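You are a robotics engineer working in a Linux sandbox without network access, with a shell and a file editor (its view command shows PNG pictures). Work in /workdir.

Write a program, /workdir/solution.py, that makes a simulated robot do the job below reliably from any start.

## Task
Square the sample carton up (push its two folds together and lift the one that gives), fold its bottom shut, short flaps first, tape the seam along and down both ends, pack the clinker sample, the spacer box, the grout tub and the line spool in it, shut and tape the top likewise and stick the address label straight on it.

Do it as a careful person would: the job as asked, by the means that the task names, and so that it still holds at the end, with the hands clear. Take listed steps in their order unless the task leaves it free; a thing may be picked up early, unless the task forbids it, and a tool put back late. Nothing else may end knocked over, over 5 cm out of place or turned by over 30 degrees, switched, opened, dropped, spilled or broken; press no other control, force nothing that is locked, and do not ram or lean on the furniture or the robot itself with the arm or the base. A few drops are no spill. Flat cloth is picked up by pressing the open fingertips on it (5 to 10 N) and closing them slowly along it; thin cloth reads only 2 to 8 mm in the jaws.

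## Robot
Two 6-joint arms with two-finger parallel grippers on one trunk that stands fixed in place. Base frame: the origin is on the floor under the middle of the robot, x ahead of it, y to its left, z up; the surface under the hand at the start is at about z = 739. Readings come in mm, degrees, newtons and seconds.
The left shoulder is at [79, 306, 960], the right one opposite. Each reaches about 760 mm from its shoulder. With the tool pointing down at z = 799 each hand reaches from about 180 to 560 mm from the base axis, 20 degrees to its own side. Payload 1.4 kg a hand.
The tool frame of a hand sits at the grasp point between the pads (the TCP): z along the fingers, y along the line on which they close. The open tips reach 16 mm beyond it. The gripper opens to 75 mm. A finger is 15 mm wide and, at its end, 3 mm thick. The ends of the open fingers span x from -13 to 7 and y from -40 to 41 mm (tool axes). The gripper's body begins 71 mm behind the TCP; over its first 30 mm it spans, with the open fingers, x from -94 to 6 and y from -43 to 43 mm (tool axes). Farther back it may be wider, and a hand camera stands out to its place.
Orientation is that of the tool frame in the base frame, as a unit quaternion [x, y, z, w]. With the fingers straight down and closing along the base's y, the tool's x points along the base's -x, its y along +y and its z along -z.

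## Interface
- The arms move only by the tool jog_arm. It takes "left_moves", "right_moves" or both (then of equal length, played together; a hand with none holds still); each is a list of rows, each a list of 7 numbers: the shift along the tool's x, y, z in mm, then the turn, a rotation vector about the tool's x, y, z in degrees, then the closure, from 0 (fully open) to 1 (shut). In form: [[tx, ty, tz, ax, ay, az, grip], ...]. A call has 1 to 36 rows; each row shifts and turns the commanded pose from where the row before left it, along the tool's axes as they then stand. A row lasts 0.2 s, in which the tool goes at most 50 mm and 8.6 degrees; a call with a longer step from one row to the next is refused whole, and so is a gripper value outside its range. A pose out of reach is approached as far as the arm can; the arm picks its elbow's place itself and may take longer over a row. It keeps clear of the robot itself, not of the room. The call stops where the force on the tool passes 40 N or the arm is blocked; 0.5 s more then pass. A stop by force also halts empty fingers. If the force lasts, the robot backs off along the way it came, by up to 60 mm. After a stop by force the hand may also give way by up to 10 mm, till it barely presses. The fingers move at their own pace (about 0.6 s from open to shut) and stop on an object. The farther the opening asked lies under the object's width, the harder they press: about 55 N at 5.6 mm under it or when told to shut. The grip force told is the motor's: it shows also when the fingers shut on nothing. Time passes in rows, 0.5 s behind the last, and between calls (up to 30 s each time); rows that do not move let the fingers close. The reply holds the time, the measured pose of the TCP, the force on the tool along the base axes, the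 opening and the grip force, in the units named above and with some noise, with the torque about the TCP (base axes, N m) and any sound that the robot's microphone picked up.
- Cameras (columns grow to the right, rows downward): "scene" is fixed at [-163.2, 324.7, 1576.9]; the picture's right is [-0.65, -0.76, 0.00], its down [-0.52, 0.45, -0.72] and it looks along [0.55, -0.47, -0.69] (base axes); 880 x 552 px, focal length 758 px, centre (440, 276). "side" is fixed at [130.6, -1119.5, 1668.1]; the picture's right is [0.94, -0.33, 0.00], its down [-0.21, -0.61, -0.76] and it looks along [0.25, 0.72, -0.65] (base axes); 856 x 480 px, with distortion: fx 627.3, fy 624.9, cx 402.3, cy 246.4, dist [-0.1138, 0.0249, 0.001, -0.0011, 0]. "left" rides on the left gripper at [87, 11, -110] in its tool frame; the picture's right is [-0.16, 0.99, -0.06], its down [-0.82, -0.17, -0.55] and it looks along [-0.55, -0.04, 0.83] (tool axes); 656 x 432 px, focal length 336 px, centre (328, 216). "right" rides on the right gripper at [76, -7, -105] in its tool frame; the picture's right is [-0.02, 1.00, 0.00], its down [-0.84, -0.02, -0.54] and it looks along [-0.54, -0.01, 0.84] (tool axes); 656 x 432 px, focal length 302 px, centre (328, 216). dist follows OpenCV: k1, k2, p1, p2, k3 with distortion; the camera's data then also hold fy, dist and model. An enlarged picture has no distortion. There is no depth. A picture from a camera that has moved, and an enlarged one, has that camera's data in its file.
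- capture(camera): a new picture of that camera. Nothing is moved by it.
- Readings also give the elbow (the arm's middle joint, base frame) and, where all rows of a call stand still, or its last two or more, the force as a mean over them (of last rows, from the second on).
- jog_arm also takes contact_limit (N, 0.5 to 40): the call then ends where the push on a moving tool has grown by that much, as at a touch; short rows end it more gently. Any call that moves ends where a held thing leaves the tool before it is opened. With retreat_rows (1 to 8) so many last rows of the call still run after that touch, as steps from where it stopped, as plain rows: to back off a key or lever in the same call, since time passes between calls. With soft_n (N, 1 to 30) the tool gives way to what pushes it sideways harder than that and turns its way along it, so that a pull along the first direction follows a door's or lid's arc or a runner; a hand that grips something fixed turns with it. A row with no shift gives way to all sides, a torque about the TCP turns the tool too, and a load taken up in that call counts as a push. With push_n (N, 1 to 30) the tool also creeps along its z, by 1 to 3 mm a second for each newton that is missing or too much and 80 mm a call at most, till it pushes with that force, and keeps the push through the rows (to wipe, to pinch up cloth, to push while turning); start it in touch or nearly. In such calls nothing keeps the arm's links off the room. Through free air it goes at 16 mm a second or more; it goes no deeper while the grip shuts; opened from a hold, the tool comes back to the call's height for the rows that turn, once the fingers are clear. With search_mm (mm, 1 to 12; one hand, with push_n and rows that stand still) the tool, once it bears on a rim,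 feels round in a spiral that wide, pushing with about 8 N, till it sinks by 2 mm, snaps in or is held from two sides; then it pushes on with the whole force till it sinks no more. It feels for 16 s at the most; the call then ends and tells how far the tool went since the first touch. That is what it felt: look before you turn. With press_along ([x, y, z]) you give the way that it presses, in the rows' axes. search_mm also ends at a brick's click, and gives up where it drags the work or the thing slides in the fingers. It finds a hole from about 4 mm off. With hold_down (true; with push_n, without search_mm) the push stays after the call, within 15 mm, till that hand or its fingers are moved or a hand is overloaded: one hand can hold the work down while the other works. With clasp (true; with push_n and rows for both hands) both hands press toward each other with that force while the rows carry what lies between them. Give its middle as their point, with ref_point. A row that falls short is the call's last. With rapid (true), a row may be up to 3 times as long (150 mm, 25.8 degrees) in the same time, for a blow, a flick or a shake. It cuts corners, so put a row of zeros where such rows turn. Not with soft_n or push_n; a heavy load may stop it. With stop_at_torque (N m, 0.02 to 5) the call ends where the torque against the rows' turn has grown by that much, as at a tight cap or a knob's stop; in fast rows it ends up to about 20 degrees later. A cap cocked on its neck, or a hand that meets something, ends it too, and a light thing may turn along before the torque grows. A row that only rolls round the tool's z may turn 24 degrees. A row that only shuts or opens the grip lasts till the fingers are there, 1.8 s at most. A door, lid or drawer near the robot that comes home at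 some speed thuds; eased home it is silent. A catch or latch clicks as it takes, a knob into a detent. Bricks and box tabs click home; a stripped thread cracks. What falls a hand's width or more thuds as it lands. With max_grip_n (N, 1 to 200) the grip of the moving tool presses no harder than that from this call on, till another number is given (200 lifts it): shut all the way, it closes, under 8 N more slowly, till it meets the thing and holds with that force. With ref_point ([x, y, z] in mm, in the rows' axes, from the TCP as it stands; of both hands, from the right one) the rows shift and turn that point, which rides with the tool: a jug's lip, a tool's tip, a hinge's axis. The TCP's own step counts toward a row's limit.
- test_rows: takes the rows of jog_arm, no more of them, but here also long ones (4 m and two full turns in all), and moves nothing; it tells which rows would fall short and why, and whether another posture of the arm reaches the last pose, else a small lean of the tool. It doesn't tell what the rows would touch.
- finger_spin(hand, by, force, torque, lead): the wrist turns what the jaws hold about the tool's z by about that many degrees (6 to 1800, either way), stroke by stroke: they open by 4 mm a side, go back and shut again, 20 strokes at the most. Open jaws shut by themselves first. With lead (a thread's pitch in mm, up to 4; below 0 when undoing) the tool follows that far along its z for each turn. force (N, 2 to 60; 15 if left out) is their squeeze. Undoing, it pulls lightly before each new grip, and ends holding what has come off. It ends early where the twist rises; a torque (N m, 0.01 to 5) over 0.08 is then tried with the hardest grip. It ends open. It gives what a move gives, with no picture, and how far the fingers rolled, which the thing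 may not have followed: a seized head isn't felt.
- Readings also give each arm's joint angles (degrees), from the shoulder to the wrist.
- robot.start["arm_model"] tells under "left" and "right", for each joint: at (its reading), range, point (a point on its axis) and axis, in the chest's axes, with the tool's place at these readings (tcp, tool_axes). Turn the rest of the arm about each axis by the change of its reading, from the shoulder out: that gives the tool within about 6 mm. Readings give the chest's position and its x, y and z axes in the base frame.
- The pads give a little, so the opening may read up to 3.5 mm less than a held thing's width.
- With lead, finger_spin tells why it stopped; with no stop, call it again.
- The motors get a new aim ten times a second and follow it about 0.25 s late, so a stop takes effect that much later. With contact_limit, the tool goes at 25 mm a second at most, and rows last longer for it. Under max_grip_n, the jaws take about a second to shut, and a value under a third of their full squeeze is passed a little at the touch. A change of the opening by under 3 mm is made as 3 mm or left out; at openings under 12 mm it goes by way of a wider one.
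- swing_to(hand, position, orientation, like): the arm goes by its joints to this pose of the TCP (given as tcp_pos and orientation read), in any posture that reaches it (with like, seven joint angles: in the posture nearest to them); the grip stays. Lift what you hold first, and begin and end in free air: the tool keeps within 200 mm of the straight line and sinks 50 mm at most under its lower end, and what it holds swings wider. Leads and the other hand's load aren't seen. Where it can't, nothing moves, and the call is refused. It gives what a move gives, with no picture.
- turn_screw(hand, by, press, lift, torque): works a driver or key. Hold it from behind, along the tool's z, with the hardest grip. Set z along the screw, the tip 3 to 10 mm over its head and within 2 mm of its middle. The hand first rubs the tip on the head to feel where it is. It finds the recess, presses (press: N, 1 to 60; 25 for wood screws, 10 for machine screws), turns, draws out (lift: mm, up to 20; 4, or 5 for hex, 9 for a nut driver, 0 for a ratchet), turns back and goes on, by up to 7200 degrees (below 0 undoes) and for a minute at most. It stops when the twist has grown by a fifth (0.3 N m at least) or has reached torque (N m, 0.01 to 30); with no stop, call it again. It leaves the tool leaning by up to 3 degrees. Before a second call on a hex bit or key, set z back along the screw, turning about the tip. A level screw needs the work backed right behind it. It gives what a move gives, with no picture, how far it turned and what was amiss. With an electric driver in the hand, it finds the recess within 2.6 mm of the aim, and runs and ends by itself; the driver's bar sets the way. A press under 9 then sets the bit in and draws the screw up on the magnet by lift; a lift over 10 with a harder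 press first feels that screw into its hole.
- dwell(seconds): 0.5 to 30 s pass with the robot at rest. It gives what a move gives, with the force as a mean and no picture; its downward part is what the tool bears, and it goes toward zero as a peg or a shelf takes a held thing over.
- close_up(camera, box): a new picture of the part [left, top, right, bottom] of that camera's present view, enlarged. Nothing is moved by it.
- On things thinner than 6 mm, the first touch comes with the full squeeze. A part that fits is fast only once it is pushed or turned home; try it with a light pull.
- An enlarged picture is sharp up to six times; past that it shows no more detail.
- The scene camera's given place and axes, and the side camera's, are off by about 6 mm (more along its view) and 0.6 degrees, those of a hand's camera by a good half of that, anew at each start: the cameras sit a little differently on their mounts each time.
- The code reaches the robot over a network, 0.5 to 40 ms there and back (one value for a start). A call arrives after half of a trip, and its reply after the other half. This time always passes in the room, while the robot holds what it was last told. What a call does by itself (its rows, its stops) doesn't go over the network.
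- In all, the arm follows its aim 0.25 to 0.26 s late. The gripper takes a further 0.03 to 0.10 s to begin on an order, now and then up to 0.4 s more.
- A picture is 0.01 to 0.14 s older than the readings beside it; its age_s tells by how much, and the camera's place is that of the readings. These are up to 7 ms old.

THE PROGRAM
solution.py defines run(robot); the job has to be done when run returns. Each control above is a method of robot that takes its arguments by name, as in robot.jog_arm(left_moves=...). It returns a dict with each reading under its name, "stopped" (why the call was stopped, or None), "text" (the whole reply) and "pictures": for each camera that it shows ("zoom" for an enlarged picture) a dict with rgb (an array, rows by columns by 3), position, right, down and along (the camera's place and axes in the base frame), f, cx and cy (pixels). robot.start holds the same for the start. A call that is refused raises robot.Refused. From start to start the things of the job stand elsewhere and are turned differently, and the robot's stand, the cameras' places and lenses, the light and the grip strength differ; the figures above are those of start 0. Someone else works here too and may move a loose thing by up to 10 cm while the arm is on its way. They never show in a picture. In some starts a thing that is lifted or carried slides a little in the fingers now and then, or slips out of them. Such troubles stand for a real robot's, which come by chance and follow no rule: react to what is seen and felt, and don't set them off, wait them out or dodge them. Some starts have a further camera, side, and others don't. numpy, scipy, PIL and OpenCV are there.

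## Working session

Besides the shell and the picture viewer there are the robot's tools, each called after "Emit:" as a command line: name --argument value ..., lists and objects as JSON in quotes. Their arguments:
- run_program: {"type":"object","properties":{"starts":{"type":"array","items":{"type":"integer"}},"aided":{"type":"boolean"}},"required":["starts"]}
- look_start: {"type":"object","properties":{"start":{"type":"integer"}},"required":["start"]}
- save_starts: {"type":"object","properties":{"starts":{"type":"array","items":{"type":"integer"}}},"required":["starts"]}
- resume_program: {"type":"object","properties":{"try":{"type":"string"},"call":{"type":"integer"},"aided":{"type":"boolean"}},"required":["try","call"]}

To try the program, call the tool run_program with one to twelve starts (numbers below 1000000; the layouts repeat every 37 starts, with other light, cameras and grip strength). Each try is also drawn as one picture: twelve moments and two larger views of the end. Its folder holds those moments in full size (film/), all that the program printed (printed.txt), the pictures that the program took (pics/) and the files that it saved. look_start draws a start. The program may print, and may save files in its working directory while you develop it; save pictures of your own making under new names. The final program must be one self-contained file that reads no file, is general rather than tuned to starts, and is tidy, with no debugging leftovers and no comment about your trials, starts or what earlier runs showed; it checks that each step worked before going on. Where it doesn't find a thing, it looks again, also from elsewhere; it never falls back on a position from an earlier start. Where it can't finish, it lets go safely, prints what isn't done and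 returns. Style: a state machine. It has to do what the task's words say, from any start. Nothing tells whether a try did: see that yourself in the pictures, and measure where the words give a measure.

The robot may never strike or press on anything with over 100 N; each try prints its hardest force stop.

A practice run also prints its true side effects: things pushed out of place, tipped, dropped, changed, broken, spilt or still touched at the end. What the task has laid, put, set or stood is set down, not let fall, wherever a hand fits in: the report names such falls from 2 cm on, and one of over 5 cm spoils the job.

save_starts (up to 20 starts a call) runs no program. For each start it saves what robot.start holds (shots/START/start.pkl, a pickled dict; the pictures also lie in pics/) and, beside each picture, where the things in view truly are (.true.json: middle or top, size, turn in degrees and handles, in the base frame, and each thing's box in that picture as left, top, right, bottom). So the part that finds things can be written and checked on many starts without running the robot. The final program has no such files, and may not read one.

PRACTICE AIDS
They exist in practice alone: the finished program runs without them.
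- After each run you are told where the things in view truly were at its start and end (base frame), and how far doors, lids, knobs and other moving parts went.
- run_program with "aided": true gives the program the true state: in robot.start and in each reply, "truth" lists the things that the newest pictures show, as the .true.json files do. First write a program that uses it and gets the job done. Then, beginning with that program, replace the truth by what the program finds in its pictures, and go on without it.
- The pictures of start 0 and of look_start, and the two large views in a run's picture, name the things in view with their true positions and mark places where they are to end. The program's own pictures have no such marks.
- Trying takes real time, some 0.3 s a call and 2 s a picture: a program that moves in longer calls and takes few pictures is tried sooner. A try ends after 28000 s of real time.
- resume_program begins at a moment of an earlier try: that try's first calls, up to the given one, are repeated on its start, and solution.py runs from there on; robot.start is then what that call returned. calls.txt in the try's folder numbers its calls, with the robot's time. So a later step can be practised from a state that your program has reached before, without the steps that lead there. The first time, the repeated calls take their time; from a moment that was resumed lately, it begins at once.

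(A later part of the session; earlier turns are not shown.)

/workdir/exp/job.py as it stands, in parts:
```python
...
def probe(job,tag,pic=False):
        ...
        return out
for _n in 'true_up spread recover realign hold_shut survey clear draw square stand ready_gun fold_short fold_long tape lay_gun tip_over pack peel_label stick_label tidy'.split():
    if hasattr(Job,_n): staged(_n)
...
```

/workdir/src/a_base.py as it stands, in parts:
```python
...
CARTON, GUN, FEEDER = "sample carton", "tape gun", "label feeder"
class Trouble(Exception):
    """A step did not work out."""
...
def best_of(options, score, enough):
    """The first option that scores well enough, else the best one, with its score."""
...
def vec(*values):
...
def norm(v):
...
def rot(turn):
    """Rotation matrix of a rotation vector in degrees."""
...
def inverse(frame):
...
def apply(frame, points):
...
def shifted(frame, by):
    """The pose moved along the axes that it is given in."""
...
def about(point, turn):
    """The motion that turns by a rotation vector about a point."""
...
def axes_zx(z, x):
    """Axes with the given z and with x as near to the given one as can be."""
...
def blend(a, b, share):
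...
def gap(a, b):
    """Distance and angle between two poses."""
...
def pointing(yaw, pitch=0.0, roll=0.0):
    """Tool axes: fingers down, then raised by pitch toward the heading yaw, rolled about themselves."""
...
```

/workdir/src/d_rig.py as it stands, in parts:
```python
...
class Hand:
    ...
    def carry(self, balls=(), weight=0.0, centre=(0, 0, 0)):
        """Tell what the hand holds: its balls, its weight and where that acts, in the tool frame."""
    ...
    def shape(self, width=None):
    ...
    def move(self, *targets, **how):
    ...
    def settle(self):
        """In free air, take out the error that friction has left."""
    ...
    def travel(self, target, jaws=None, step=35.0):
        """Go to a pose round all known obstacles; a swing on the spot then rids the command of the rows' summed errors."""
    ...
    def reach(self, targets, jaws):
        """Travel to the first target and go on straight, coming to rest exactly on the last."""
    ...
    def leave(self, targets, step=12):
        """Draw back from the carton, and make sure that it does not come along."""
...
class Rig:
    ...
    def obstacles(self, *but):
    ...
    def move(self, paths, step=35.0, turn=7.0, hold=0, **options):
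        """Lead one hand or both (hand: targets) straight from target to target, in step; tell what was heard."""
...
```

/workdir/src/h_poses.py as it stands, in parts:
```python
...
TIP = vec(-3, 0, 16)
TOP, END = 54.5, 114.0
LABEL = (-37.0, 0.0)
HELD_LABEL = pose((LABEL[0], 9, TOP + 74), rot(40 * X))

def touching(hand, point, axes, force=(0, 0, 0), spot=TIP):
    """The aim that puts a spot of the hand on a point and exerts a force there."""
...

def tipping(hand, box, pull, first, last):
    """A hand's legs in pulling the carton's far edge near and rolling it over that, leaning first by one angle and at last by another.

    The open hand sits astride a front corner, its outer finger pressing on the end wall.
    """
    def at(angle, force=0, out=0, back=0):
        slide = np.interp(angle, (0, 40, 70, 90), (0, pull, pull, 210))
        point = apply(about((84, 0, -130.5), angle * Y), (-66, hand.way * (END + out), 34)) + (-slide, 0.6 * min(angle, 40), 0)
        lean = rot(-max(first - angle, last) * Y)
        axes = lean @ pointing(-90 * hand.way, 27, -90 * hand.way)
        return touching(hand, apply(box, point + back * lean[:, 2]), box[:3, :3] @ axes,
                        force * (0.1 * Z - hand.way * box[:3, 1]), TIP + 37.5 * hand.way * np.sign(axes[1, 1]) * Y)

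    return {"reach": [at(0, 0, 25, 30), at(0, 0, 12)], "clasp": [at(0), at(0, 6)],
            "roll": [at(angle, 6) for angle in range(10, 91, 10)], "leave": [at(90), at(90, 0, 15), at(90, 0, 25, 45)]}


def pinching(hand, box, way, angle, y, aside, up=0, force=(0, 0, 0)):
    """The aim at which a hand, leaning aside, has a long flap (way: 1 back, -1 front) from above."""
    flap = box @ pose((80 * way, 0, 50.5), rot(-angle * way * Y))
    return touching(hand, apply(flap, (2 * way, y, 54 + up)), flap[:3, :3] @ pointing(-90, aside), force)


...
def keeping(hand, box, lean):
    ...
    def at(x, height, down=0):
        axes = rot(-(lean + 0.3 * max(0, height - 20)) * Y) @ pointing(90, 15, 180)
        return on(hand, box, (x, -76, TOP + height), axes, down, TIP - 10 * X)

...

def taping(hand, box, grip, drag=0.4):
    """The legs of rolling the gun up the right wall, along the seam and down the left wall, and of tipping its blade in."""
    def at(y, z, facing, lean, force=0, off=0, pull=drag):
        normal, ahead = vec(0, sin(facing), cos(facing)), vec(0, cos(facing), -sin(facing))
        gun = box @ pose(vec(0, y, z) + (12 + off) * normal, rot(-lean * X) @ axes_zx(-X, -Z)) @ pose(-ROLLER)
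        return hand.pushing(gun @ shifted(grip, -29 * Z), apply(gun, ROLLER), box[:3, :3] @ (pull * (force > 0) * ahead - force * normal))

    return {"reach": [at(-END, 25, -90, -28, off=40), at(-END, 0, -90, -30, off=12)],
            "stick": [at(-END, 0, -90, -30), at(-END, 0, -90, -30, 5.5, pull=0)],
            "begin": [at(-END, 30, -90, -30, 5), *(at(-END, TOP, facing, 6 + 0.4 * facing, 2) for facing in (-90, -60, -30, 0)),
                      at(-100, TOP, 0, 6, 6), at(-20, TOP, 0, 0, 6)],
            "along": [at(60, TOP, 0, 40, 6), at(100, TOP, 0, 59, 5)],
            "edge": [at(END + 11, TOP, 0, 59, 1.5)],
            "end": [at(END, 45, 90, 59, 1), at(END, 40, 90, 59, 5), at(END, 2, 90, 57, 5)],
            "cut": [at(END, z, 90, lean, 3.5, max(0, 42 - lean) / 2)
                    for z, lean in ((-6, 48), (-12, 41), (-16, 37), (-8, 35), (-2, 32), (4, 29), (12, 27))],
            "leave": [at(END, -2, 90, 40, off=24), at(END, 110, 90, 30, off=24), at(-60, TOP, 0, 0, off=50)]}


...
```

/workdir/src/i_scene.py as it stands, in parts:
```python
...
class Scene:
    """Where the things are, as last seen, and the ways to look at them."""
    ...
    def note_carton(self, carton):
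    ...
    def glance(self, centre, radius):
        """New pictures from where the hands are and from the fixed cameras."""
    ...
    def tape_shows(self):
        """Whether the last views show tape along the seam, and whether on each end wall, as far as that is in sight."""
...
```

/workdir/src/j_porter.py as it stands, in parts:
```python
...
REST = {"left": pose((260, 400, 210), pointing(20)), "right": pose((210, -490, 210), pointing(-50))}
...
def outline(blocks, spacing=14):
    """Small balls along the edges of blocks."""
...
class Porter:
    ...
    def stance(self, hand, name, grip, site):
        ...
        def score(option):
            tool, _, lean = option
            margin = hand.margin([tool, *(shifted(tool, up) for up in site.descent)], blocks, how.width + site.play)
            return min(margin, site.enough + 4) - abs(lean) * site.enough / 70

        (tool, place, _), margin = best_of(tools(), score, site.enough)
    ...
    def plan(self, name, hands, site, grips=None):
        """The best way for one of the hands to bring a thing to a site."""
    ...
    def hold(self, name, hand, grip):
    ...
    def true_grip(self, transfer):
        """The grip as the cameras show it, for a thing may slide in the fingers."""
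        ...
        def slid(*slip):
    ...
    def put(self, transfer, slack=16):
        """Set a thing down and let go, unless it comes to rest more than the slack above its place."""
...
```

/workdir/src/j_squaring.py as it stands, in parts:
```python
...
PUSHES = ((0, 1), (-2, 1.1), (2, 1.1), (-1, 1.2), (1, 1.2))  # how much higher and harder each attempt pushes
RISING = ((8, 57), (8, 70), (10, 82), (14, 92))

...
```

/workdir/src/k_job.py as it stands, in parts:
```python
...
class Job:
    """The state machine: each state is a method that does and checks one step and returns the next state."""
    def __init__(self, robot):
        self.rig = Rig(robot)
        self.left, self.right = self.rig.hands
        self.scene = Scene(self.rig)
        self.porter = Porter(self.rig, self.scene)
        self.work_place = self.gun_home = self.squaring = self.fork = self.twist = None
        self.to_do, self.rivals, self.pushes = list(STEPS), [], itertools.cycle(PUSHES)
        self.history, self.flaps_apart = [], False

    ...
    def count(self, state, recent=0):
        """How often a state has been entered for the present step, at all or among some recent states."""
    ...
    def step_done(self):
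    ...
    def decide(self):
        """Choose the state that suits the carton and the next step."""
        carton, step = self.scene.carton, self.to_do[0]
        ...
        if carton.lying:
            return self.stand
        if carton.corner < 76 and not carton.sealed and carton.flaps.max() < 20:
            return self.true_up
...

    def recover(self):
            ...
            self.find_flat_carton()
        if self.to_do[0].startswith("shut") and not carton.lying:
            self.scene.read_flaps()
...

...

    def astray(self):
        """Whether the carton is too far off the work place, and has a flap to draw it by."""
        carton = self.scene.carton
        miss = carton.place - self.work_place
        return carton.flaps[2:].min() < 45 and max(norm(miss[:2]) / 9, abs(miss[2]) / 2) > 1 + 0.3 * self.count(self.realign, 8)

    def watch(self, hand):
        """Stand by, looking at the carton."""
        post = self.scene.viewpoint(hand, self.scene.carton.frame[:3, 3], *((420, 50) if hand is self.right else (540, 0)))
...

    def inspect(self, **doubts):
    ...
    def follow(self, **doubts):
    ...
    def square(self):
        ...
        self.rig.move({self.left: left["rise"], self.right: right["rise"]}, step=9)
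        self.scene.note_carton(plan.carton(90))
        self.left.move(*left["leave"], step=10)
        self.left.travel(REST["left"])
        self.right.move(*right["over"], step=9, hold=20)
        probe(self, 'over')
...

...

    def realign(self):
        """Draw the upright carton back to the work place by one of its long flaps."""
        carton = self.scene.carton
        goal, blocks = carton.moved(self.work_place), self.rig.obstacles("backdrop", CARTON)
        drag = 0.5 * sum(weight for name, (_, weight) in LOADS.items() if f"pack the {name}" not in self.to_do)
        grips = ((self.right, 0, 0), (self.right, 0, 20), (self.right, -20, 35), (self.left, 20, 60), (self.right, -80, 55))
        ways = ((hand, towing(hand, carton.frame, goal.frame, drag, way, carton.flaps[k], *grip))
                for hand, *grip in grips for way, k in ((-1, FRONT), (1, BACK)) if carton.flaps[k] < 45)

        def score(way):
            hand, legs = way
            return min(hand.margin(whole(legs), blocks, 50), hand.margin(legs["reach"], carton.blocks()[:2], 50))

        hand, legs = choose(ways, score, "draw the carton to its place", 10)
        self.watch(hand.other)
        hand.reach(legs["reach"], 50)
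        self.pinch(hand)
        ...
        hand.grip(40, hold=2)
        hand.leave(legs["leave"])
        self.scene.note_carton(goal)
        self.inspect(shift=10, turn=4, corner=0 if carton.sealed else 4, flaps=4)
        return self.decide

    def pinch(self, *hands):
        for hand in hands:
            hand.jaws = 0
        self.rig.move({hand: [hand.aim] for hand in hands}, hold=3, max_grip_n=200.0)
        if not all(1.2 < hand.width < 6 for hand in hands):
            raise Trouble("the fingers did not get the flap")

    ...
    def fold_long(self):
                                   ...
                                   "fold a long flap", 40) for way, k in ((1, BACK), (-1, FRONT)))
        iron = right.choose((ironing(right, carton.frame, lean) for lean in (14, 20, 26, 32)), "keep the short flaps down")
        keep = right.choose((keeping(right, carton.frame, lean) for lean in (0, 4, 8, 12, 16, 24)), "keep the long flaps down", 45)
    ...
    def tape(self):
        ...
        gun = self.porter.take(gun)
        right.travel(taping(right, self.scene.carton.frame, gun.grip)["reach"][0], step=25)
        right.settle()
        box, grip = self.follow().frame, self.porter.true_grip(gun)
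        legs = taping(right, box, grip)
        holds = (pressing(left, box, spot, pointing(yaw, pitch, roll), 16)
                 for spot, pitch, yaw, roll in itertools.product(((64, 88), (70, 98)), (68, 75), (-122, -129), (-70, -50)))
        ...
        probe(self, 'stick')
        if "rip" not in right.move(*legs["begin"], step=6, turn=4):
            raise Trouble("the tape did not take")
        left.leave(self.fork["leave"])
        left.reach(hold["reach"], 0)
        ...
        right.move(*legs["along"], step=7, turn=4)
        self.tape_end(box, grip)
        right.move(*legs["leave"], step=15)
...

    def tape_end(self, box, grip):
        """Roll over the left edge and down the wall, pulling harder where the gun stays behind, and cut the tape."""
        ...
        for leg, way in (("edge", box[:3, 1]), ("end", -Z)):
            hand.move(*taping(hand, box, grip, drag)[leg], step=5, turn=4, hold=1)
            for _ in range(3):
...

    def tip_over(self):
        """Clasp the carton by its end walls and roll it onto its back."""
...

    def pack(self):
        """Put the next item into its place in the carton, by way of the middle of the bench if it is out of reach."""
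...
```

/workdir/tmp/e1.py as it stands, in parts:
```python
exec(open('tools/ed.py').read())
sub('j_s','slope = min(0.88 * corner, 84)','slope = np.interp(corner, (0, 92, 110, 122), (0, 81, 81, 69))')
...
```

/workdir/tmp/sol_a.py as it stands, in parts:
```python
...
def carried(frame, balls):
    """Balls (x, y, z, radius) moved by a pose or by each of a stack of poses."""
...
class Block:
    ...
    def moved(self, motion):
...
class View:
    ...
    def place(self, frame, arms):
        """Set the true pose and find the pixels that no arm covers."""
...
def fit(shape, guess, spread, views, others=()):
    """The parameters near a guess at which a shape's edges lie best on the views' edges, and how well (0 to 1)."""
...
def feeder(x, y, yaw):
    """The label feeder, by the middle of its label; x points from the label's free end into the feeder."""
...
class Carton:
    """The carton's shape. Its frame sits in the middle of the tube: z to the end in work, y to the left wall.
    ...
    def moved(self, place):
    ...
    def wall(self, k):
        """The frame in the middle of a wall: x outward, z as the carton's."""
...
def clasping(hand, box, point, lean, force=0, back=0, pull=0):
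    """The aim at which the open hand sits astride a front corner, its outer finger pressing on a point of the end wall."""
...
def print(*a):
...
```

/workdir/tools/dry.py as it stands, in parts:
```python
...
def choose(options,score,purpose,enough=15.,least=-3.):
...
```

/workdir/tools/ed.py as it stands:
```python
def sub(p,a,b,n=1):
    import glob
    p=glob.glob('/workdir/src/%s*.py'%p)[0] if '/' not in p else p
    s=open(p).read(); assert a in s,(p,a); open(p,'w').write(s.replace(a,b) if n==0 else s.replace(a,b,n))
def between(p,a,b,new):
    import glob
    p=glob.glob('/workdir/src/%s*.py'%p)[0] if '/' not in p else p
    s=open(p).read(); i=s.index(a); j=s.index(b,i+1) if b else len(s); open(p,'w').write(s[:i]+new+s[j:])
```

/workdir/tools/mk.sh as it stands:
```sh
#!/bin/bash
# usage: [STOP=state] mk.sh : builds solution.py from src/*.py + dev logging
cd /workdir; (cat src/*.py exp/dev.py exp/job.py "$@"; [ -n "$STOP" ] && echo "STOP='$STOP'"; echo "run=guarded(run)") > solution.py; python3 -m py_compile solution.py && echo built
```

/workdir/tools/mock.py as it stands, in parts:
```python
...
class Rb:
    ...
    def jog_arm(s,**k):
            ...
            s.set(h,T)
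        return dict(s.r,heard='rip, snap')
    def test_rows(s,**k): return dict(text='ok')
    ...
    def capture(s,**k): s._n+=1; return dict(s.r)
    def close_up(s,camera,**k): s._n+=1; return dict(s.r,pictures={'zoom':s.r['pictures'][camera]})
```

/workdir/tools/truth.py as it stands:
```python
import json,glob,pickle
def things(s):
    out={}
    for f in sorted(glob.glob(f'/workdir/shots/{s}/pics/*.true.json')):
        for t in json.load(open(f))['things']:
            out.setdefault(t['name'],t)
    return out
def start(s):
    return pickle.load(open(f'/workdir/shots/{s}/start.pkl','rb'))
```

```bash
cd /workdir && cat > tmp/e.py <<'E'
exec(open('tools/ed.py').read())
between('h','def tipping(','def pinching(','''def clasping(hand, stages):
    """The legs of clasping the carton by its end walls and leading it through stages (frame, point of touch, lean).

    The open hand sits astride a front corner, its outer finger pressing on the end wall.
    """
    def at(box, point, lean, force=0, out=0, back=0):
        axes = rot(-lean * Y) @ pointing(-90 * hand.way, 27, -90 * hand.way)
        point = apply(box, point + hand.way * (END + out) * Y + back * rot(-lean * Y)[:, 2])
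        return touching(hand, point, box[:3, :3] @ axes, force * (0.1 * Z - hand.way * box[:3, 1]),
                        TIP + 37.5 * hand.way * np.sign(axes[1, 1]) * Y)

    first, last = stages[0], stages[-1]
    return {"reach": [at(*first, 0, 25, 30), at(*first, 0, 12)], "clasp": [at(*first), at(*first, 6)],
            "lead": [at(*stage, 6) for stage in stages[1:]], "leave": [at(*last), at(*last, 0, 15), at(*last, 0, 25, 45)]}


def tipping(hand, box, pull, first, last):
    """The legs of pulling the carton's far edge near and rolling it over that edge; the hand's lean goes from first to last."""
    def point(angle):
        slide = np.interp(angle, (0, 40, 70, 90), (0, pull, pull, 210))
        return apply(about((84, 0, -130.5), angle * Y), CLASP) + (-slide, 0.6 * min(angle, 40), 0)

    return clasping(hand, [(box, point(angle), max(first - angle, last)) for angle in range(0, 91, 10)])


def shoving(hand, start, goal, lean):
    """The legs of sliding the clasped carton from one frame to another."""
    return clasping(hand, [(blend(start, goal, share), CLASP, lean) for share in (0, 0.5, 1)])


''')
sub('h','LABEL = (-37.0, 0.0)\n','CLASP = vec(-66, 0, 34)\nLABEL = (-37.0, 0.0)\n')
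sub('h','''* Y) @ pointing(90, 15, 180)''','''* Y) @ pointing(90, 15 - lean * x / 120, 180)''')
sub('h','''def taping(hand, box, grip, drag=0.4):
    """The legs of rolling the gun up the right wall, along the seam and down the left wall, and of tipping its blade in."""
''','''def taping(hand, box, grip, skew, drag=0.4):
    """The legs of rolling the gun up the right wall, along the seam and down the left wall, and of tipping its blade in.

    The gun may be held a little askew, which keeps the arms apart if the carton is turned.
    """
''')
sub('h','rot(-lean * X) @ axes_zx(-X, -Z))','rot(skew * Z) @ rot(-lean * X) @ axes_zx(-X, -Z))')
sub('j_s','RISING = ((8, 57), (8, 70), (10, 82), (14, 92))','RISING = ((10, 57), (10, 70), (12, 82), (14, 92))')
sub('j_p','''            margin = hand.margin([tool, *(shifted(tool, up) for up in site.descent)], blocks, how.width + site.play)
            return min(margin, site.enough + 4) - abs(lean) * site.enough / 70
''','''            margin = site.enough + 4
            for ups in ((0 * Z, *site.descent), np.linspace(*site.descent[:2], 5)[1:-1]):
                if margin > -3:
                    margin = min(margin, hand.margin([shifted(tool, up) for up in ups], blocks, how.width + site.play))
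            return margin - abs(lean) * site.enough / 70
''')
sub('k','self.history, self.flaps_apart = [], False','self.history, self.flaps_apart, self.tape_cut = [], False, False')
sub('k','''        if carton.corner < 76 and not''','''        if self.tape_cut:
            return self.check_tape
        if carton.corner < 76 and not''')
between('k','    def astray(','    def watch(','''    def astray(self):
        """Whether the carton is too far off the work place; with its long flaps down, only once that may have made trouble."""
        carton = self.scene.carton
        miss = carton.place - self.work_place
        matters = carton.flaps[2:].min() < 45 or self.count(self.recover) > 0
        return matters and max(norm(miss[:2]) / 9, abs(miss[2]) / 2) > 1 + 0.3 * self.count(self.realign, 8)

''')
sub('k','''        self.scene.note_carton(plan.carton(90))
''','''        self.scene.note_carton(plan.carton(90))
        if (self.right.aim.tool - self.right.tool)[2, 3] > 20:
            raise Trouble("a fingertip slid off its fold")
''')
between('k','    def realign(','        drag = 0.5','''    def realign(self):
        """Bring the upright carton back to the work place."""
        carton = self.scene.carton
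        goal = carton.moved(self.work_place)
        if carton.flaps[2:].min() < 45:
            self.tow(carton, goal)
        else:
            self.clasp(lambda hand: (shoving(hand, carton.frame, goal.frame, lean) for lean in (50, 65, 80, 35)), "shift the carton")
        self.scene.note_carton(goal)
        self.inspect(shift=10, turn=4, corner=0 if carton.sealed else 4, flaps=4)
        return self.decide

    def tow(self, carton, goal):
        """Draw the carton by one of its long flaps."""
        blocks = self.rig.obstacles("backdrop", CARTON)
''')
sub('k','''        hand.leave(legs["leave"])
        self.scene.note_carton(goal)
        self.inspect(shift=10, turn=4, corner=0 if carton.sealed else 4, flaps=4)
        return self.decide
''','''        hand.leave(legs["leave"])

    def clasp(self, ways, purpose):
        """Move the carton between both hands, each of which takes one of its ways."""
        legs = {hand: hand.choose(ways(hand), purpose, 75) for hand in self.rig.hands[::-1]}
        for hand in legs:
            hand.reach(legs[hand]["reach"], 75)
        for leg in ("clasp", "lead", "leave"):
            self.rig.move({hand: way[leg] for hand, way in legs.items()}, step=9, turn=6, hold=2)
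            probe(self, leg)
''')
sub('k','for lean in (14, 20, 26, 32))','for lean in (14, 20, 26, 32, 38))')
sub('k','''        right.travel(taping(right, self.scene.carton.frame, gun.grip)["reach"][0], step=25)
        right.settle()
        box, grip = self.follow().frame, self.porter.true_grip(gun)
        legs = taping(right, box, grip)
''','''        skew = np.clip(0.7 * (self.work_place[2] - self.scene.carton.place[2]), -2, 4)
        right.travel(taping(right, self.scene.carton.frame, gun.grip, skew)["reach"][0], step=25)
        right.settle()
        box, grip = self.follow().frame, self.porter.true_grip(gun)
        legs = taping(right, box, grip, skew)
''')
sub('k','''        if "rip" not in right.move(*legs["begin"], step=6, turn=4):
            raise Trouble("the tape did not take")
''','''        heard = right.move(*legs["begin"], step=6, turn=4)
        if "rip" not in heard or "snap" in heard or gap(right.tool, right.aim.tool)[0] > 28:
            raise Trouble("the tape does not run")
''')
between('k','        self.tape_end(box, grip)','    def tape_end(','''        self.tape_end(box, grip, skew)
        self.tape_cut = True
        right.move(*legs["leave"], step=15)
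        left.leave(hold["leave"])
        left.travel(REST["left"])
        self.porter.put(gun, 30)
        return self.check_tape

''')
sub('k','def tape_end(self, box, grip):','def tape_end(self, box, grip, skew):')
sub('k','taping(hand, box, grip, drag)','taping(hand, box, grip, skew, drag)',0)
between('k','    def tip_over(','    def pack(','''    def check_tape(self):
        self.inspect()
        self.tape_cut = False
        if not all(self.scene.tape_shows()):
            raise Trouble("the tape does not lie along the seam and down both ends")
        return self.step_done()

    def tip_over(self):
        """Clasp the carton by its end walls and roll it onto its back, short of the feeder."""
        carton = self.scene.carton
        x, y = carried(inverse(carton.frame), outline(self.rig.things[FEEDER])).T[:2]
        pull = np.clip(280 - x[y < 150].min(initial=999), 144, 180)
        leans = sorted(itertools.product((35, 50, 65, 80), (0, 10, 20, 30, 42)), key=lambda lean: lean[1] - lean[0])
        lying = Carton(*apply(carton.frame, (6, 22, 0))[:2], carton.place[2], True, True, carton.corner)
        self.rivals = [carton, lying]
        self.clasp(lambda hand: (tipping(hand, carton.frame, pull, *lean) for lean in leans), "tip the carton over")
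        self.scene.note_carton(lying)
        self.inspect(shift=12, turn=5, flaps=3)
        return self.stand

''')
sub('exp/job.py',"'true_up spread","'check_tape true_up spread")
E
python3 tmp/e.py; tools/mk.sh; sed -n 1,60p tools/dry.py; grep -n "def stand" -A36 src/k_job.py | tail -18
```

```text
built
# kinematic dry run of the job on layouts: dry.py [-v] [layouts]
import sys,os; os.environ['OMP_NUM_THREADS']='1'; sys.path[:0]=['/workdir/tools','/workdir']
from mock import *
import pickle, time, traceback
from multiprocessing import Pool
LAY=pickle.load(open('/workdir/tmp/lay.pkl','rb')); V='-v' in sys.argv; OUT=[]
S.print=lambda *a:OUT.append(' '.join(map(str,a))) if V else None
def survey(self):
    for h in self.rig.hands: h.chain.base=S.about(h.chain.foot-739*S.Z,-1*S.Y)@S.pose(-739*S.Z); h.start_from_here()
    self.edge=S.placed(*LAY[K]['edge']); self.note_bench(); return []
def find(self,name,views,*a):
    if name not in self.places:
        p=LAY[K][name]
        if name=='crayon pack' and p[1]<LAY[K]['label feeder'][1]+120: return False
        if len(p)==5: p=p*[1,1,0,1,1]
        self.note(name,p)
    return True
S.Scene.survey=survey; S.Scene.find=find; S.Scene.track=lambda self,*a,**k:True; S.Porter.true_grip=lambda s,t:t.grip
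S.Rig.see=lambda *a:None; S.Rig.close_ups=lambda *a:[]
_grip=S.Hand.grip; _take=S.Porter.take; HELD={}
def take(self,t):
    name,hand=t[:2]
    HELD[hand.side]=S.handling(name,self.scene.places[name]).width; OUT.append(hand.side[0].upper()+':'+name.split()[-1][:3]+'/%d'%round(np.degrees(np.arcsin(abs(t.take[2,1]))))*int(name==S.GUN)); return _take(self,t)
S.Porter.take=take
_t=S.Hand.take
def t(self,r):
    _t(self,r)
    if getattr(self,'jaws',9)<1: self.width=HELD.get(self.side,3); HELD[self.side+'x']=1
    elif HELD.pop(self.side+'x',0): HELD.pop(self.side,0)
S.Hand.take=t
_ch=S.choose
def choose(options,score,purpose,enough=15.,least=-3.):
    b,top=S.best_of(options,score,enough)
    if top<min(enough,5): OUT.append('[%s %d]'%(purpose,top))
    if top<least: raise S.Trouble('no room')
    return b
S.choose=choose
_ap=S.Porter.approach
def ap(self,name,pl):
    t=_ap(self,name,pl)
    if t.margin<8: OUT.append('[%d]'%t.margin)
    return t
S.Porter.approach=ap
exec(open('/workdir/tools/dry_extra.py').read())
def one(k):
    global K; K=k; OUT.clear(); HELD.clear(); r=Rb(k); t0=time.time()
    try: S.run(r)
    except S.Trouble as e: OUT.append('FAIL '+'>'.join(f.name for f in traceback.extract_tb(e.__traceback__) if f.name not in('one','run','_','<lambda>','choose','ap'))+': '+str(e))
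    return f"{k} n{r._n} {time.time()-t0:.0f}s W{S.WORK_PLACES.index(S.JOB.work_place)} "+('\n' if V else ' ').join(OUT)
if __name__=='__main__':
    ks=[int(a) for a in sys.argv[1:] if a!='-v'] or range(37)
    for o in (Pool(2).imap(one,ks) if len(ks)>1 else map(one,ks)): print(o)
302-        hand.other.travel(REST[hand.other.side])
303-        hand.travel(path[0], 75)
304-        hand.move(path[1], step=10)
305-        hand.settle()
306-        hand.grip(0, 10, hold=5)
307-        probe(self, 'light')
308-        hand.move(*path[2:5], step=10)
309-        self.pinch(hand)
310-        hand.move(*path[5:-1], step=15, hold=2)
311-        hand.grip(50, hold=2)
312-        self.scene.note_carton(upright)
313-        hand.move(path[-1], step=12)
314-        self.flaps_apart = False
315-        self.inspect(shift=12, turn=5, corner=0 if carton.sealed else 10, flaps=4)
316-        self.rivals = []
317-        return self.decide
318-
319-    def realign(self):
```

```bash
cd /workdir && cat > tmp/e.py <<'E'
exec(open('tools/ed.py').read())
sub('k','startswith("shut") and not carton.lying:','startswith("shut") and not carton.lying and not self.tape_cut:')
E
python3 tmp/e.py; tools/mk.sh; (nohup python3 -u tools/dry.py > tmp/dry.txt 2>&1 &); sleep 8; cat > solution.py <<'E'
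import cv2, numpy as np
def run(robot):
    for cam in robot.start['pictures'] or []: print(cam)
    p=np.array(robot.start['right_tcp_pos'])+[0,0,-150]; ims=[]
    for cam in ('scene','side'):
        try: d=robot.capture(camera=cam)['pictures'][cam]
        except Exception as e: print(e); continue
        v=p-np.array(d['position']); u=np.array([d['cx']+d['f']*(v@d['right'])/(v@d['along']),d['cy']+d['f']*(v@d['down'])/(v@d['along'])]); r=d['f']*170/(v@d['along'])
        ims.append(robot.close_up(camera=cam,box=[int(max(0,x)) for x in (*(u-r),*(u+r))])['pictures']['zoom']['rgb'])
    ims+=[robot.capture(camera=c)['pictures'][c]['rgb'] for c in ('right','left')]
    cv2.imwrite('m.jpg',np.hstack([cv2.resize(i,(int(400*i.shape[1]/i.shape[0]),400)) for i in ims])[...,::-1])
E
```

```text
built
```

Emit:
resume_program --try "092_start25" --call 594

```text
start 25: the program ran to its end; ended at 680 s after 6 calls; force stops 0; side effects: sample carton back bottom is still touched; sample carton front bottom is still touched; parcel gun is still touched; picture: runs/093_start25/film.png
truly, at the start (base frame, mm): sample carton middle [423.0, -55.0, 737.0], turned -79.0 degrees; clinker sample middle [263.0, 152.0, 748.0], turned 60.0 degrees; sample carton inside top [379.0, -64.0, 819.0], turned -79.0 degrees; spacer box middle [350.0, 330.0, 753.0], turned 122.0 degrees; grout tub middle [431.0, 251.0, 755.0], turned 27.0 degrees; line spool middle [434.0, 102.0, 754.0], turned 155.0 degrees; address label middle [530.0, 189.0, 811.0], turned -85.0 degrees; sample carton left bottom flap middle [332.0, -42.0, 744.0], turned to 0.0 degrees (shut 90.0, open 0.0); sample carton front bottom flap middle [334.0, -73.0, 737.0], turned to 0.0 degrees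 (shut 90.0, open 0.0); sample carton left wall middle [417.0, -26.0, 744.0], turned to 2.0 degrees (shut 90.0, open 0.0); sample carton back bottom flap middle [364.0, -230.0, 747.0], turned to 0.0 degrees (shut 90.0, open 0.0); sample carton back wall middle [454.0, -212.0, 747.0], turned to 178.0 degrees (shut 90.0, open 0.0); sample carton right bottom flap middle [374.0, -258.0, 740.0], turned to -0.0 degrees (shut 90.0, open 0.0); sample carton left top flap middle [503.0, -9.0, 744.0], turned to 0.0 degrees (shut 90.0, open 0.0); sample carton right wall middle [460.0, -242.0, 740.0], turned to 2.0 degrees (shut 90.0, open 0.0); sample carton front top flap middle [513.0, -38.0, 737.0], turned to 0.0 degrees (shut 90.0, open 0.0)
truly, at the end (base frame, mm): sample carton middle [427.0, -245.0, 867.0], turned -56.0 degrees; clinker sample middle [263.0, 152.0, 748.0], turned 60.0 degrees; sample carton inside top [495.0, -199.0, 912.0], turned -56.0 degrees; spacer box middle [350.0, 330.0, 753.0], turned 122.0 degrees; grout tub middle [431.0, 251.0, 755.0], turned 27.0 degrees; line spool middle [434.0, 103.0, 754.0], turned 155.0 degrees; address label middle [530.0, 189.0, 811.0], turned -85.0 degrees; sample carton left bottom flap middle [455.0, -137.0, 914.0], turned to 90.0 degrees (shut 90.0, open 0.0); sample carton back bottom flap middle [526.0, -171.0, 917.0], turned to 90.3 degrees (shut 90.0, open 0.0); sample carton left wall middle [432.0, -104.0, 867.0], turned to 92.3 degrees (shut 90.0, open 0.0); sample carton front bottom flap middle [461.0, -222.0, 917.0], turned to 90.3 degrees (shut 90.0, open 0.0); sample carton back wall middle [560.0, -149.0, 867.0], turned to 87.7 degrees (shut 90.0, open 0.0); sample carton right bottom flap middle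 [532.0, -257.0, 914.0], turned to 90.0 degrees (shut 90.0, open 0.0); red tape gun middle [562.0, -327.0, 993.0], turned -82.0 degrees; sample carton left top flap middle [432.0, -104.0, 779.0], turned to 0.3 degrees (shut 90.0, open 0.0); sample carton back top flap middle [561.0, -148.0, 776.0], turned to -1.2 degrees (shut 90.0, open 0.0)
truly, parts that move: sample carton left bottom flap turns from 90 (shut) to 0 (open) degrees: 0 at the start, 0 to 127.8 on the way, 90 at the end; sample carton front bottom flap turns from 90 (shut) to 0 (open) degrees: 0 at the start, -21.3 to 90.3 on the way, 90.3 at the end; sample carton left wall turns from 90 (shut) to 0 (open) degrees: 2 at the start, 2 to 135 on the way, 92.3 at the end; sample carton back bottom flap turns from 90 (shut) to 0 (open) degrees: 0 at the start, -20.5 to 90.3 on the way, 90.3 at the end; sample carton back wall turns from 90 (shut) to 0 (open) degrees: 178 at the start, 45 to 178 on the way, 87.7 at the end; sample carton right bottom flap turns from 90 (shut) to 0 (open) degrees: -0 at the start, -0 to 125.7 on the way, 90 at the end; sample carton left top flap turns from 90 (shut) to 0 (open) degrees: 0 at the start, 0 to 0.3 on the way, 0.3 at the end; sample carton right wall turns from 90 (shut) to 0 (open) degrees: 2 at the start, 2 to 135 on the way, 92.2 at the end
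```

```bash
cd /workdir && python3 -c "
import cv2; a=cv2.imread('runs/093_start25/m.jpg'); print(a.shape); cv2.imwrite('tmp/m.jpg',cv2.resize(a,None,fx=.8,fy=.8))"; cat tmp/dry.txt | cut -c1-200
```

```text
(400, 2565, 3)
0 n180 19s W2 (54 26 -23) sq 0/35/-24 0/16/-24 R:gun/20 R:gun/10 FAIL tape: the tape does not run
1 n184 13s W1 sq 0/35/12 0/16/-36 R:gun/0 R:gun/0 R:gun/0 FAIL tape: the tape does not run
2 n165 18s W0 (1 7 -26) sq 0/35/-24 0/16/-24 R:gun/10 FAIL tape: the tape does not run
3 n184 16s W0 (-28 -8 8) [2] L:box sq 0/35/-48 0/16/-12 R:gun/10 FAIL tape: the tape does not run
4 n181 15s W0 (67 -16 -8) R:gun/0 sq 0/35/-36 0/16/0 R:gun/0 FAIL tape: the tape does not run
5 n198 30s W0 (3 -42 0) R:box (3 -22 10) sq 0/35/-24 0/16/0 R:gun/0 R:gun/0 FAIL tape: the tape does not run
6 n214 30s W0 (-9 -24 3) R:tub R:gun/0 sq 0/35/0 0/16/-24 R:gun/0 R:gun/0 FAIL tape: the tape does not run
7 n180 30s W2 (-1 -12 5) sq 0/35/0 0/16/-24 R:gun/25 R:gun/5 FAIL tape: the tape does not run
8 n172 19s W0 sq 0/35/-48 0/16/-12 L:tub R:gun/0 FAIL tape: the tape does not run
9 n188 27s W0 sq 25/62/-48 0/16/-12 L:box R:gun/0 R:gun/0 FAIL tape: the tape does not run
10 n180 17s W0 (13 -23 18) sq 25/48/0 0/16/-12 R:gun/0 R:gun/0 FAIL tape: the tape does not run
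11 n219 18s W2 (-33 7 5) L:sam [5] R:box sq 25/48/-36 0/16/0 R:gun/0 R:gun/0 FAIL tape: the tape does not run
12 n180 19s W0 (40 -67 0) sq 0/35/-12 0/16/0 R:gun/0 R:gun/0 FAIL tape: the tape does not run
13 n168 10s W0 sq 0/35/0 0/16/-36 R:gun/0 R:gun/0 FAIL tape: the tape does not run
14 n186 11s W0 sq 0/35/0 0/16/-24 L:sam R:gun/0 R:gun/0 FAIL tape: the tape does not run
15 n182 33s W0 (-9 -54 0) R:gun/15 sq 0/48/24 0/16/-36 R:gun/5 FAIL tape: the tape does not run
16 n200 37s W0 (-28 -17 0) L:box R:gun/0 sq 25/48/-36 0/16/-12 R:gun/0 FAIL tape: the tape does not run
17 n182 21s W1 (4 -41 0) L:box (-16 -21 0) sq 25/48/-36 0/16/0 R:gun/0 FAIL tape: the tape does not run
18 n197 29s W0 (-3 -81 0) R:gun/0 sq 0/35/-48 0/16/0 R:gun/0 R:gun/0 FAIL tape: the tape does not run
19 n181 26s W1 (-30 -54 21) R:gun/0 sq 0/35/-24 0/16/0 R:gun/0 FAIL tape: the tape does not run
20 n218 22s W1 (-29 20 -6) L:tub L:sam sq 0/62/0 0/16/-24 R:gun/0 R:gun/0 FAIL tape: the tape does not run
21 n182 18s W1 (1 -18 8) R:gun/0 sq 0/35/0 0/16/-24 R:gun/0 FAIL tape: the tape does not run
22 n183 17s W2 (-14 -25 0) R:gun/0 sq 0/35/-48 -25/16/24 R:gun/0 FAIL tape: the tape does not run
23 n168 11s W1 sq 0/35/0 0/16/0 R:gun/15 R:gun/0 FAIL tape: the tape does not run
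24 n202 20s W1 (1 6 -14) L:sam sq 0/48/0 0/16/-24 R:gun/0 R:gun/0 FAIL tape: the tape does not run
25 n198 29s W1 (2 -5 9) L:spo sq 0/35/-12 0/16/-12 R:gun/0 R:gun/0 FAIL tape: the tape does not run
26 n195 18s W1 (41 2 0) R:gun/0 sq 0/35/0 0/16/-12 R:gun/0 R:gun/0 FAIL tape: the tape does not run
27 n198 17s W0 (24 -27 -5) R:gun/0 sq 0/35/-36 0/16/0 R:gun/0 R:gun/0 FAIL tape: the tape does not run
28 n181 15s W0 (-9 -31 0) sq 0/35/-48 0/16/0 R:gun/0 R:gun/0 FAIL tape: the tape does not run
29 n220 19s W0 (-21 3 -10) L:sam L:spo sq 0/35/-36 0/16/-24 R:gun/0 R:gun/0 FAIL tape: the tape does not run
30 n201 38s W2 (-57 7 -32) L:sam sq 0/35/-48 0/16/-24 R:gun/0 R:gun/0 FAIL tape: the tape does not run
31 n217 19s W1 (-10 14 0) R:sam L:spo sq 0/35/0 0/16/-36 R:gun/0 R:gun/0 FAIL tape: the tape does not run
32 n197 24s W0 (-25 -29 0) R:gun/0 sq 0/35/-36 0/16/0 R:gun/0 R:gun/0 FAIL tape: the tape does not run
33 n232 58s W2 (41 -34 -5) L:sam L:box R:gun/0 sq 0/48/24 0/16/-12 R:gun/0 R:gun/0 FAIL tape: the tape does not run
34 n216 52s W2 (-17 -11 0) L:sam L:tub R:gun/0 sq 25/48/-36 0/16/-12 R:gun/0 FAIL tape: the tape does not run
35 n165 27s W1 (28 -12 14) sq 0/35/0 0/16/-12 R:gun/0 FAIL tape: the tape does not run
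36 n201 27s W0 sq 0/35/0 0/16/-36 L:box R:gun/0 sq 0/35/0 0/16/-12 R:gun/0 R:gun/0 FAIL tape: the tape does not run
```

View /workdir/tmp/m.jpg

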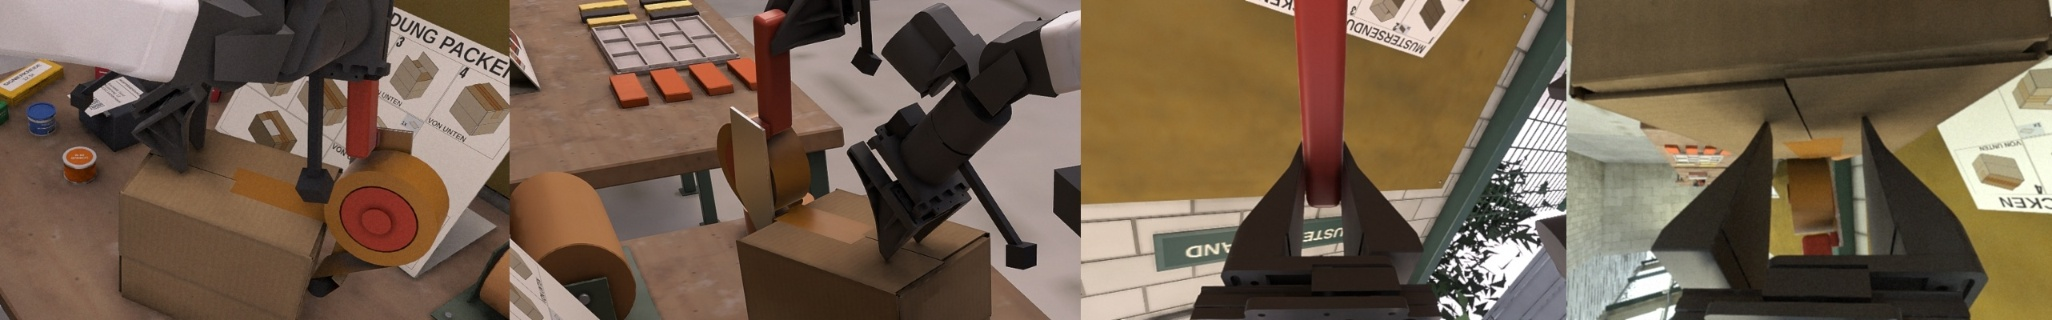

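```bash
cd /workdir && grep -n -o '.\{30\}snap.\{10\}' tools/mock.py; sed -i "s/rip snap/rip/; s/ripsnap/rip/; s/rip, snap/rip/" tools/mock.py; cat > tmp/e.py <<'E'
exec(open('tools/ed.py').read())
between('j_p','''        hand.carry()
        views = self.scene.glance(''','        seen_slip','''        def shape(*slip):
            return [block.moved(tool @ inverse(slid(*slip))) for block in blocks]

        hand.carry()
        views, others = self.scene.glance((tool @ inverse(grip))[:3, 3], 200), self.rig.obstacles("bench", "backdrop")
        fits = (fit(shape, vec(-slide, 0, 0, 0, 0, 0), (6, 1, 4, 0.5, 4, 0.5), views, others) for slide in range(0, 91, 15))
        (slip, _), quality = best_of(fits, lambda result: result[1], 0.42)
''')
E
python3 tmp/e.py; tools/mk.sh; grep -c snap tools/mock.py
timeout 570 python3 -u tools/dry.py 33 34 22 23 24 11 30 0 | cut -c1-260
```

```text
built
0
33 n576 86s W2 (41 -34 -5) L:sam L:box R:gun/0 sq 0/48/24 0/16/-12 R:gun/0 R:gun/0 R:tub R:spo [6] R:sam L:box [3] R:box R:gun/0 R:gun/0
34 n543 75s W2 (-17 -11 0) L:sam L:tub R:gun/0 sq 25/48/-36 0/16/-12 R:gun/0 R:tub R:spo [6] R:sam [1] R:box R:gun/0 R:gun/0
22 n509 45s W2 (-14 -25 0) R:gun/0 sq 0/35/-48 -25/16/24 R:gun/0 [6] R:tub [2] R:spo [4] R:sam [3] R:box R:gun/0 R:gun/0
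23 n533 42s W1 sq 0/35/0 0/16/0 R:gun/15 R:gun/0 R:tub L:spo R:spo [1] R:sam L:box [2] R:box R:gun/0 R:gun/0
24 n567 47s W1 (1 6 -14) L:sam sq 0/48/0 0/16/-24 R:gun/0 R:gun/0 [1] R:tub [2] R:spo L:sam [1] R:sam L:box [1] R:box R:gun/0 R:gun/0
11 n566 41s W2 (-33 7 5) L:sam [5] R:box sq 25/48/-36 0/16/0 R:gun/0 R:gun/0 R:tub R:spo [4] R:sam L:box [2] R:box R:gun/0 R:gun/0
30 n563 60s W2 (-57 7 -32) L:sam sq 0/35/-48 0/16/-24 R:gun/0 R:gun/0 R:tub R:spo L:sam [4] R:sam L:box [5] R:box R:gun/0 R:gun/0
0 n509 40s W2 (54 26 -23) sq 0/35/-24 0/16/-24 R:gun/20 R:gun/10 R:tub R:spo [7] R:sam [3] R:box R:gun/10 R:gun/10
```

```bash
cd /workdir && cat > exp/weak.py <<'E'

INJ={}
def mode(job): return int(job.rig.robot.start['right_tcp_pos'][1]%4)
_nc=Scene.note_carton
def note_carton(self,c):
    _nc(self,c)
    if sys._getframe(1).f_code.co_name=='square' and mode(self)==0 and not INJ.get('a'):
        INJ['a']=1; raise Trouble('injected')
Scene.note_carton=note_carton
_tp=Job.tape
def tape(self):
    if mode(self)==1+self.scene.carton.sealed and not INJ.get('b'):
        INJ['b']=1; raise Trouble('injected')
    return _tp(self)
Job.tape=tape
_as=Job.astray
def astray(self):
    if INJ.get('b')==1: INJ['b']=2; return True
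    return _as(self)
Job.astray=astray
E
tools/mk.sh exp/weak.py; (nohup python3 -u tools/dry.py > tmp/dry.txt 2>&1 &) ; sleep 1; pkill -f tools/dry.py; tools/mk.sh; (nohup python3 -u tools/dry.py > tmp/dry.txt 2>&1 &); sleep 8; tools/mk.sh exp/weak.py; cat tools/sum.sh | head -20
```

```text
built
built
built
#!/bin/bash
# brief of the last run_program call: troubles and checks only
cd /workdir; n=${1:-$(ls runs | tail -1 | cut -d_ -f1)}; for d in runs/${n}_*; do echo "== $d"; grep -E '^  at |Trouble|Not done|carton is packed|>> #|Error|^  (tape|label|put) |REALIGN|SPREAD|DRAW' $d/log.txt | sed 's/Trouble in trying to /! /; s/  put \([a-z]*\) [a-z]*/ \1/; s/ yaw / /' | cut -c1-170 | awk '/^ [a-z]|^[0-9]+ [A-Z]/{printf " %s",$0;next}{print}'; done
```

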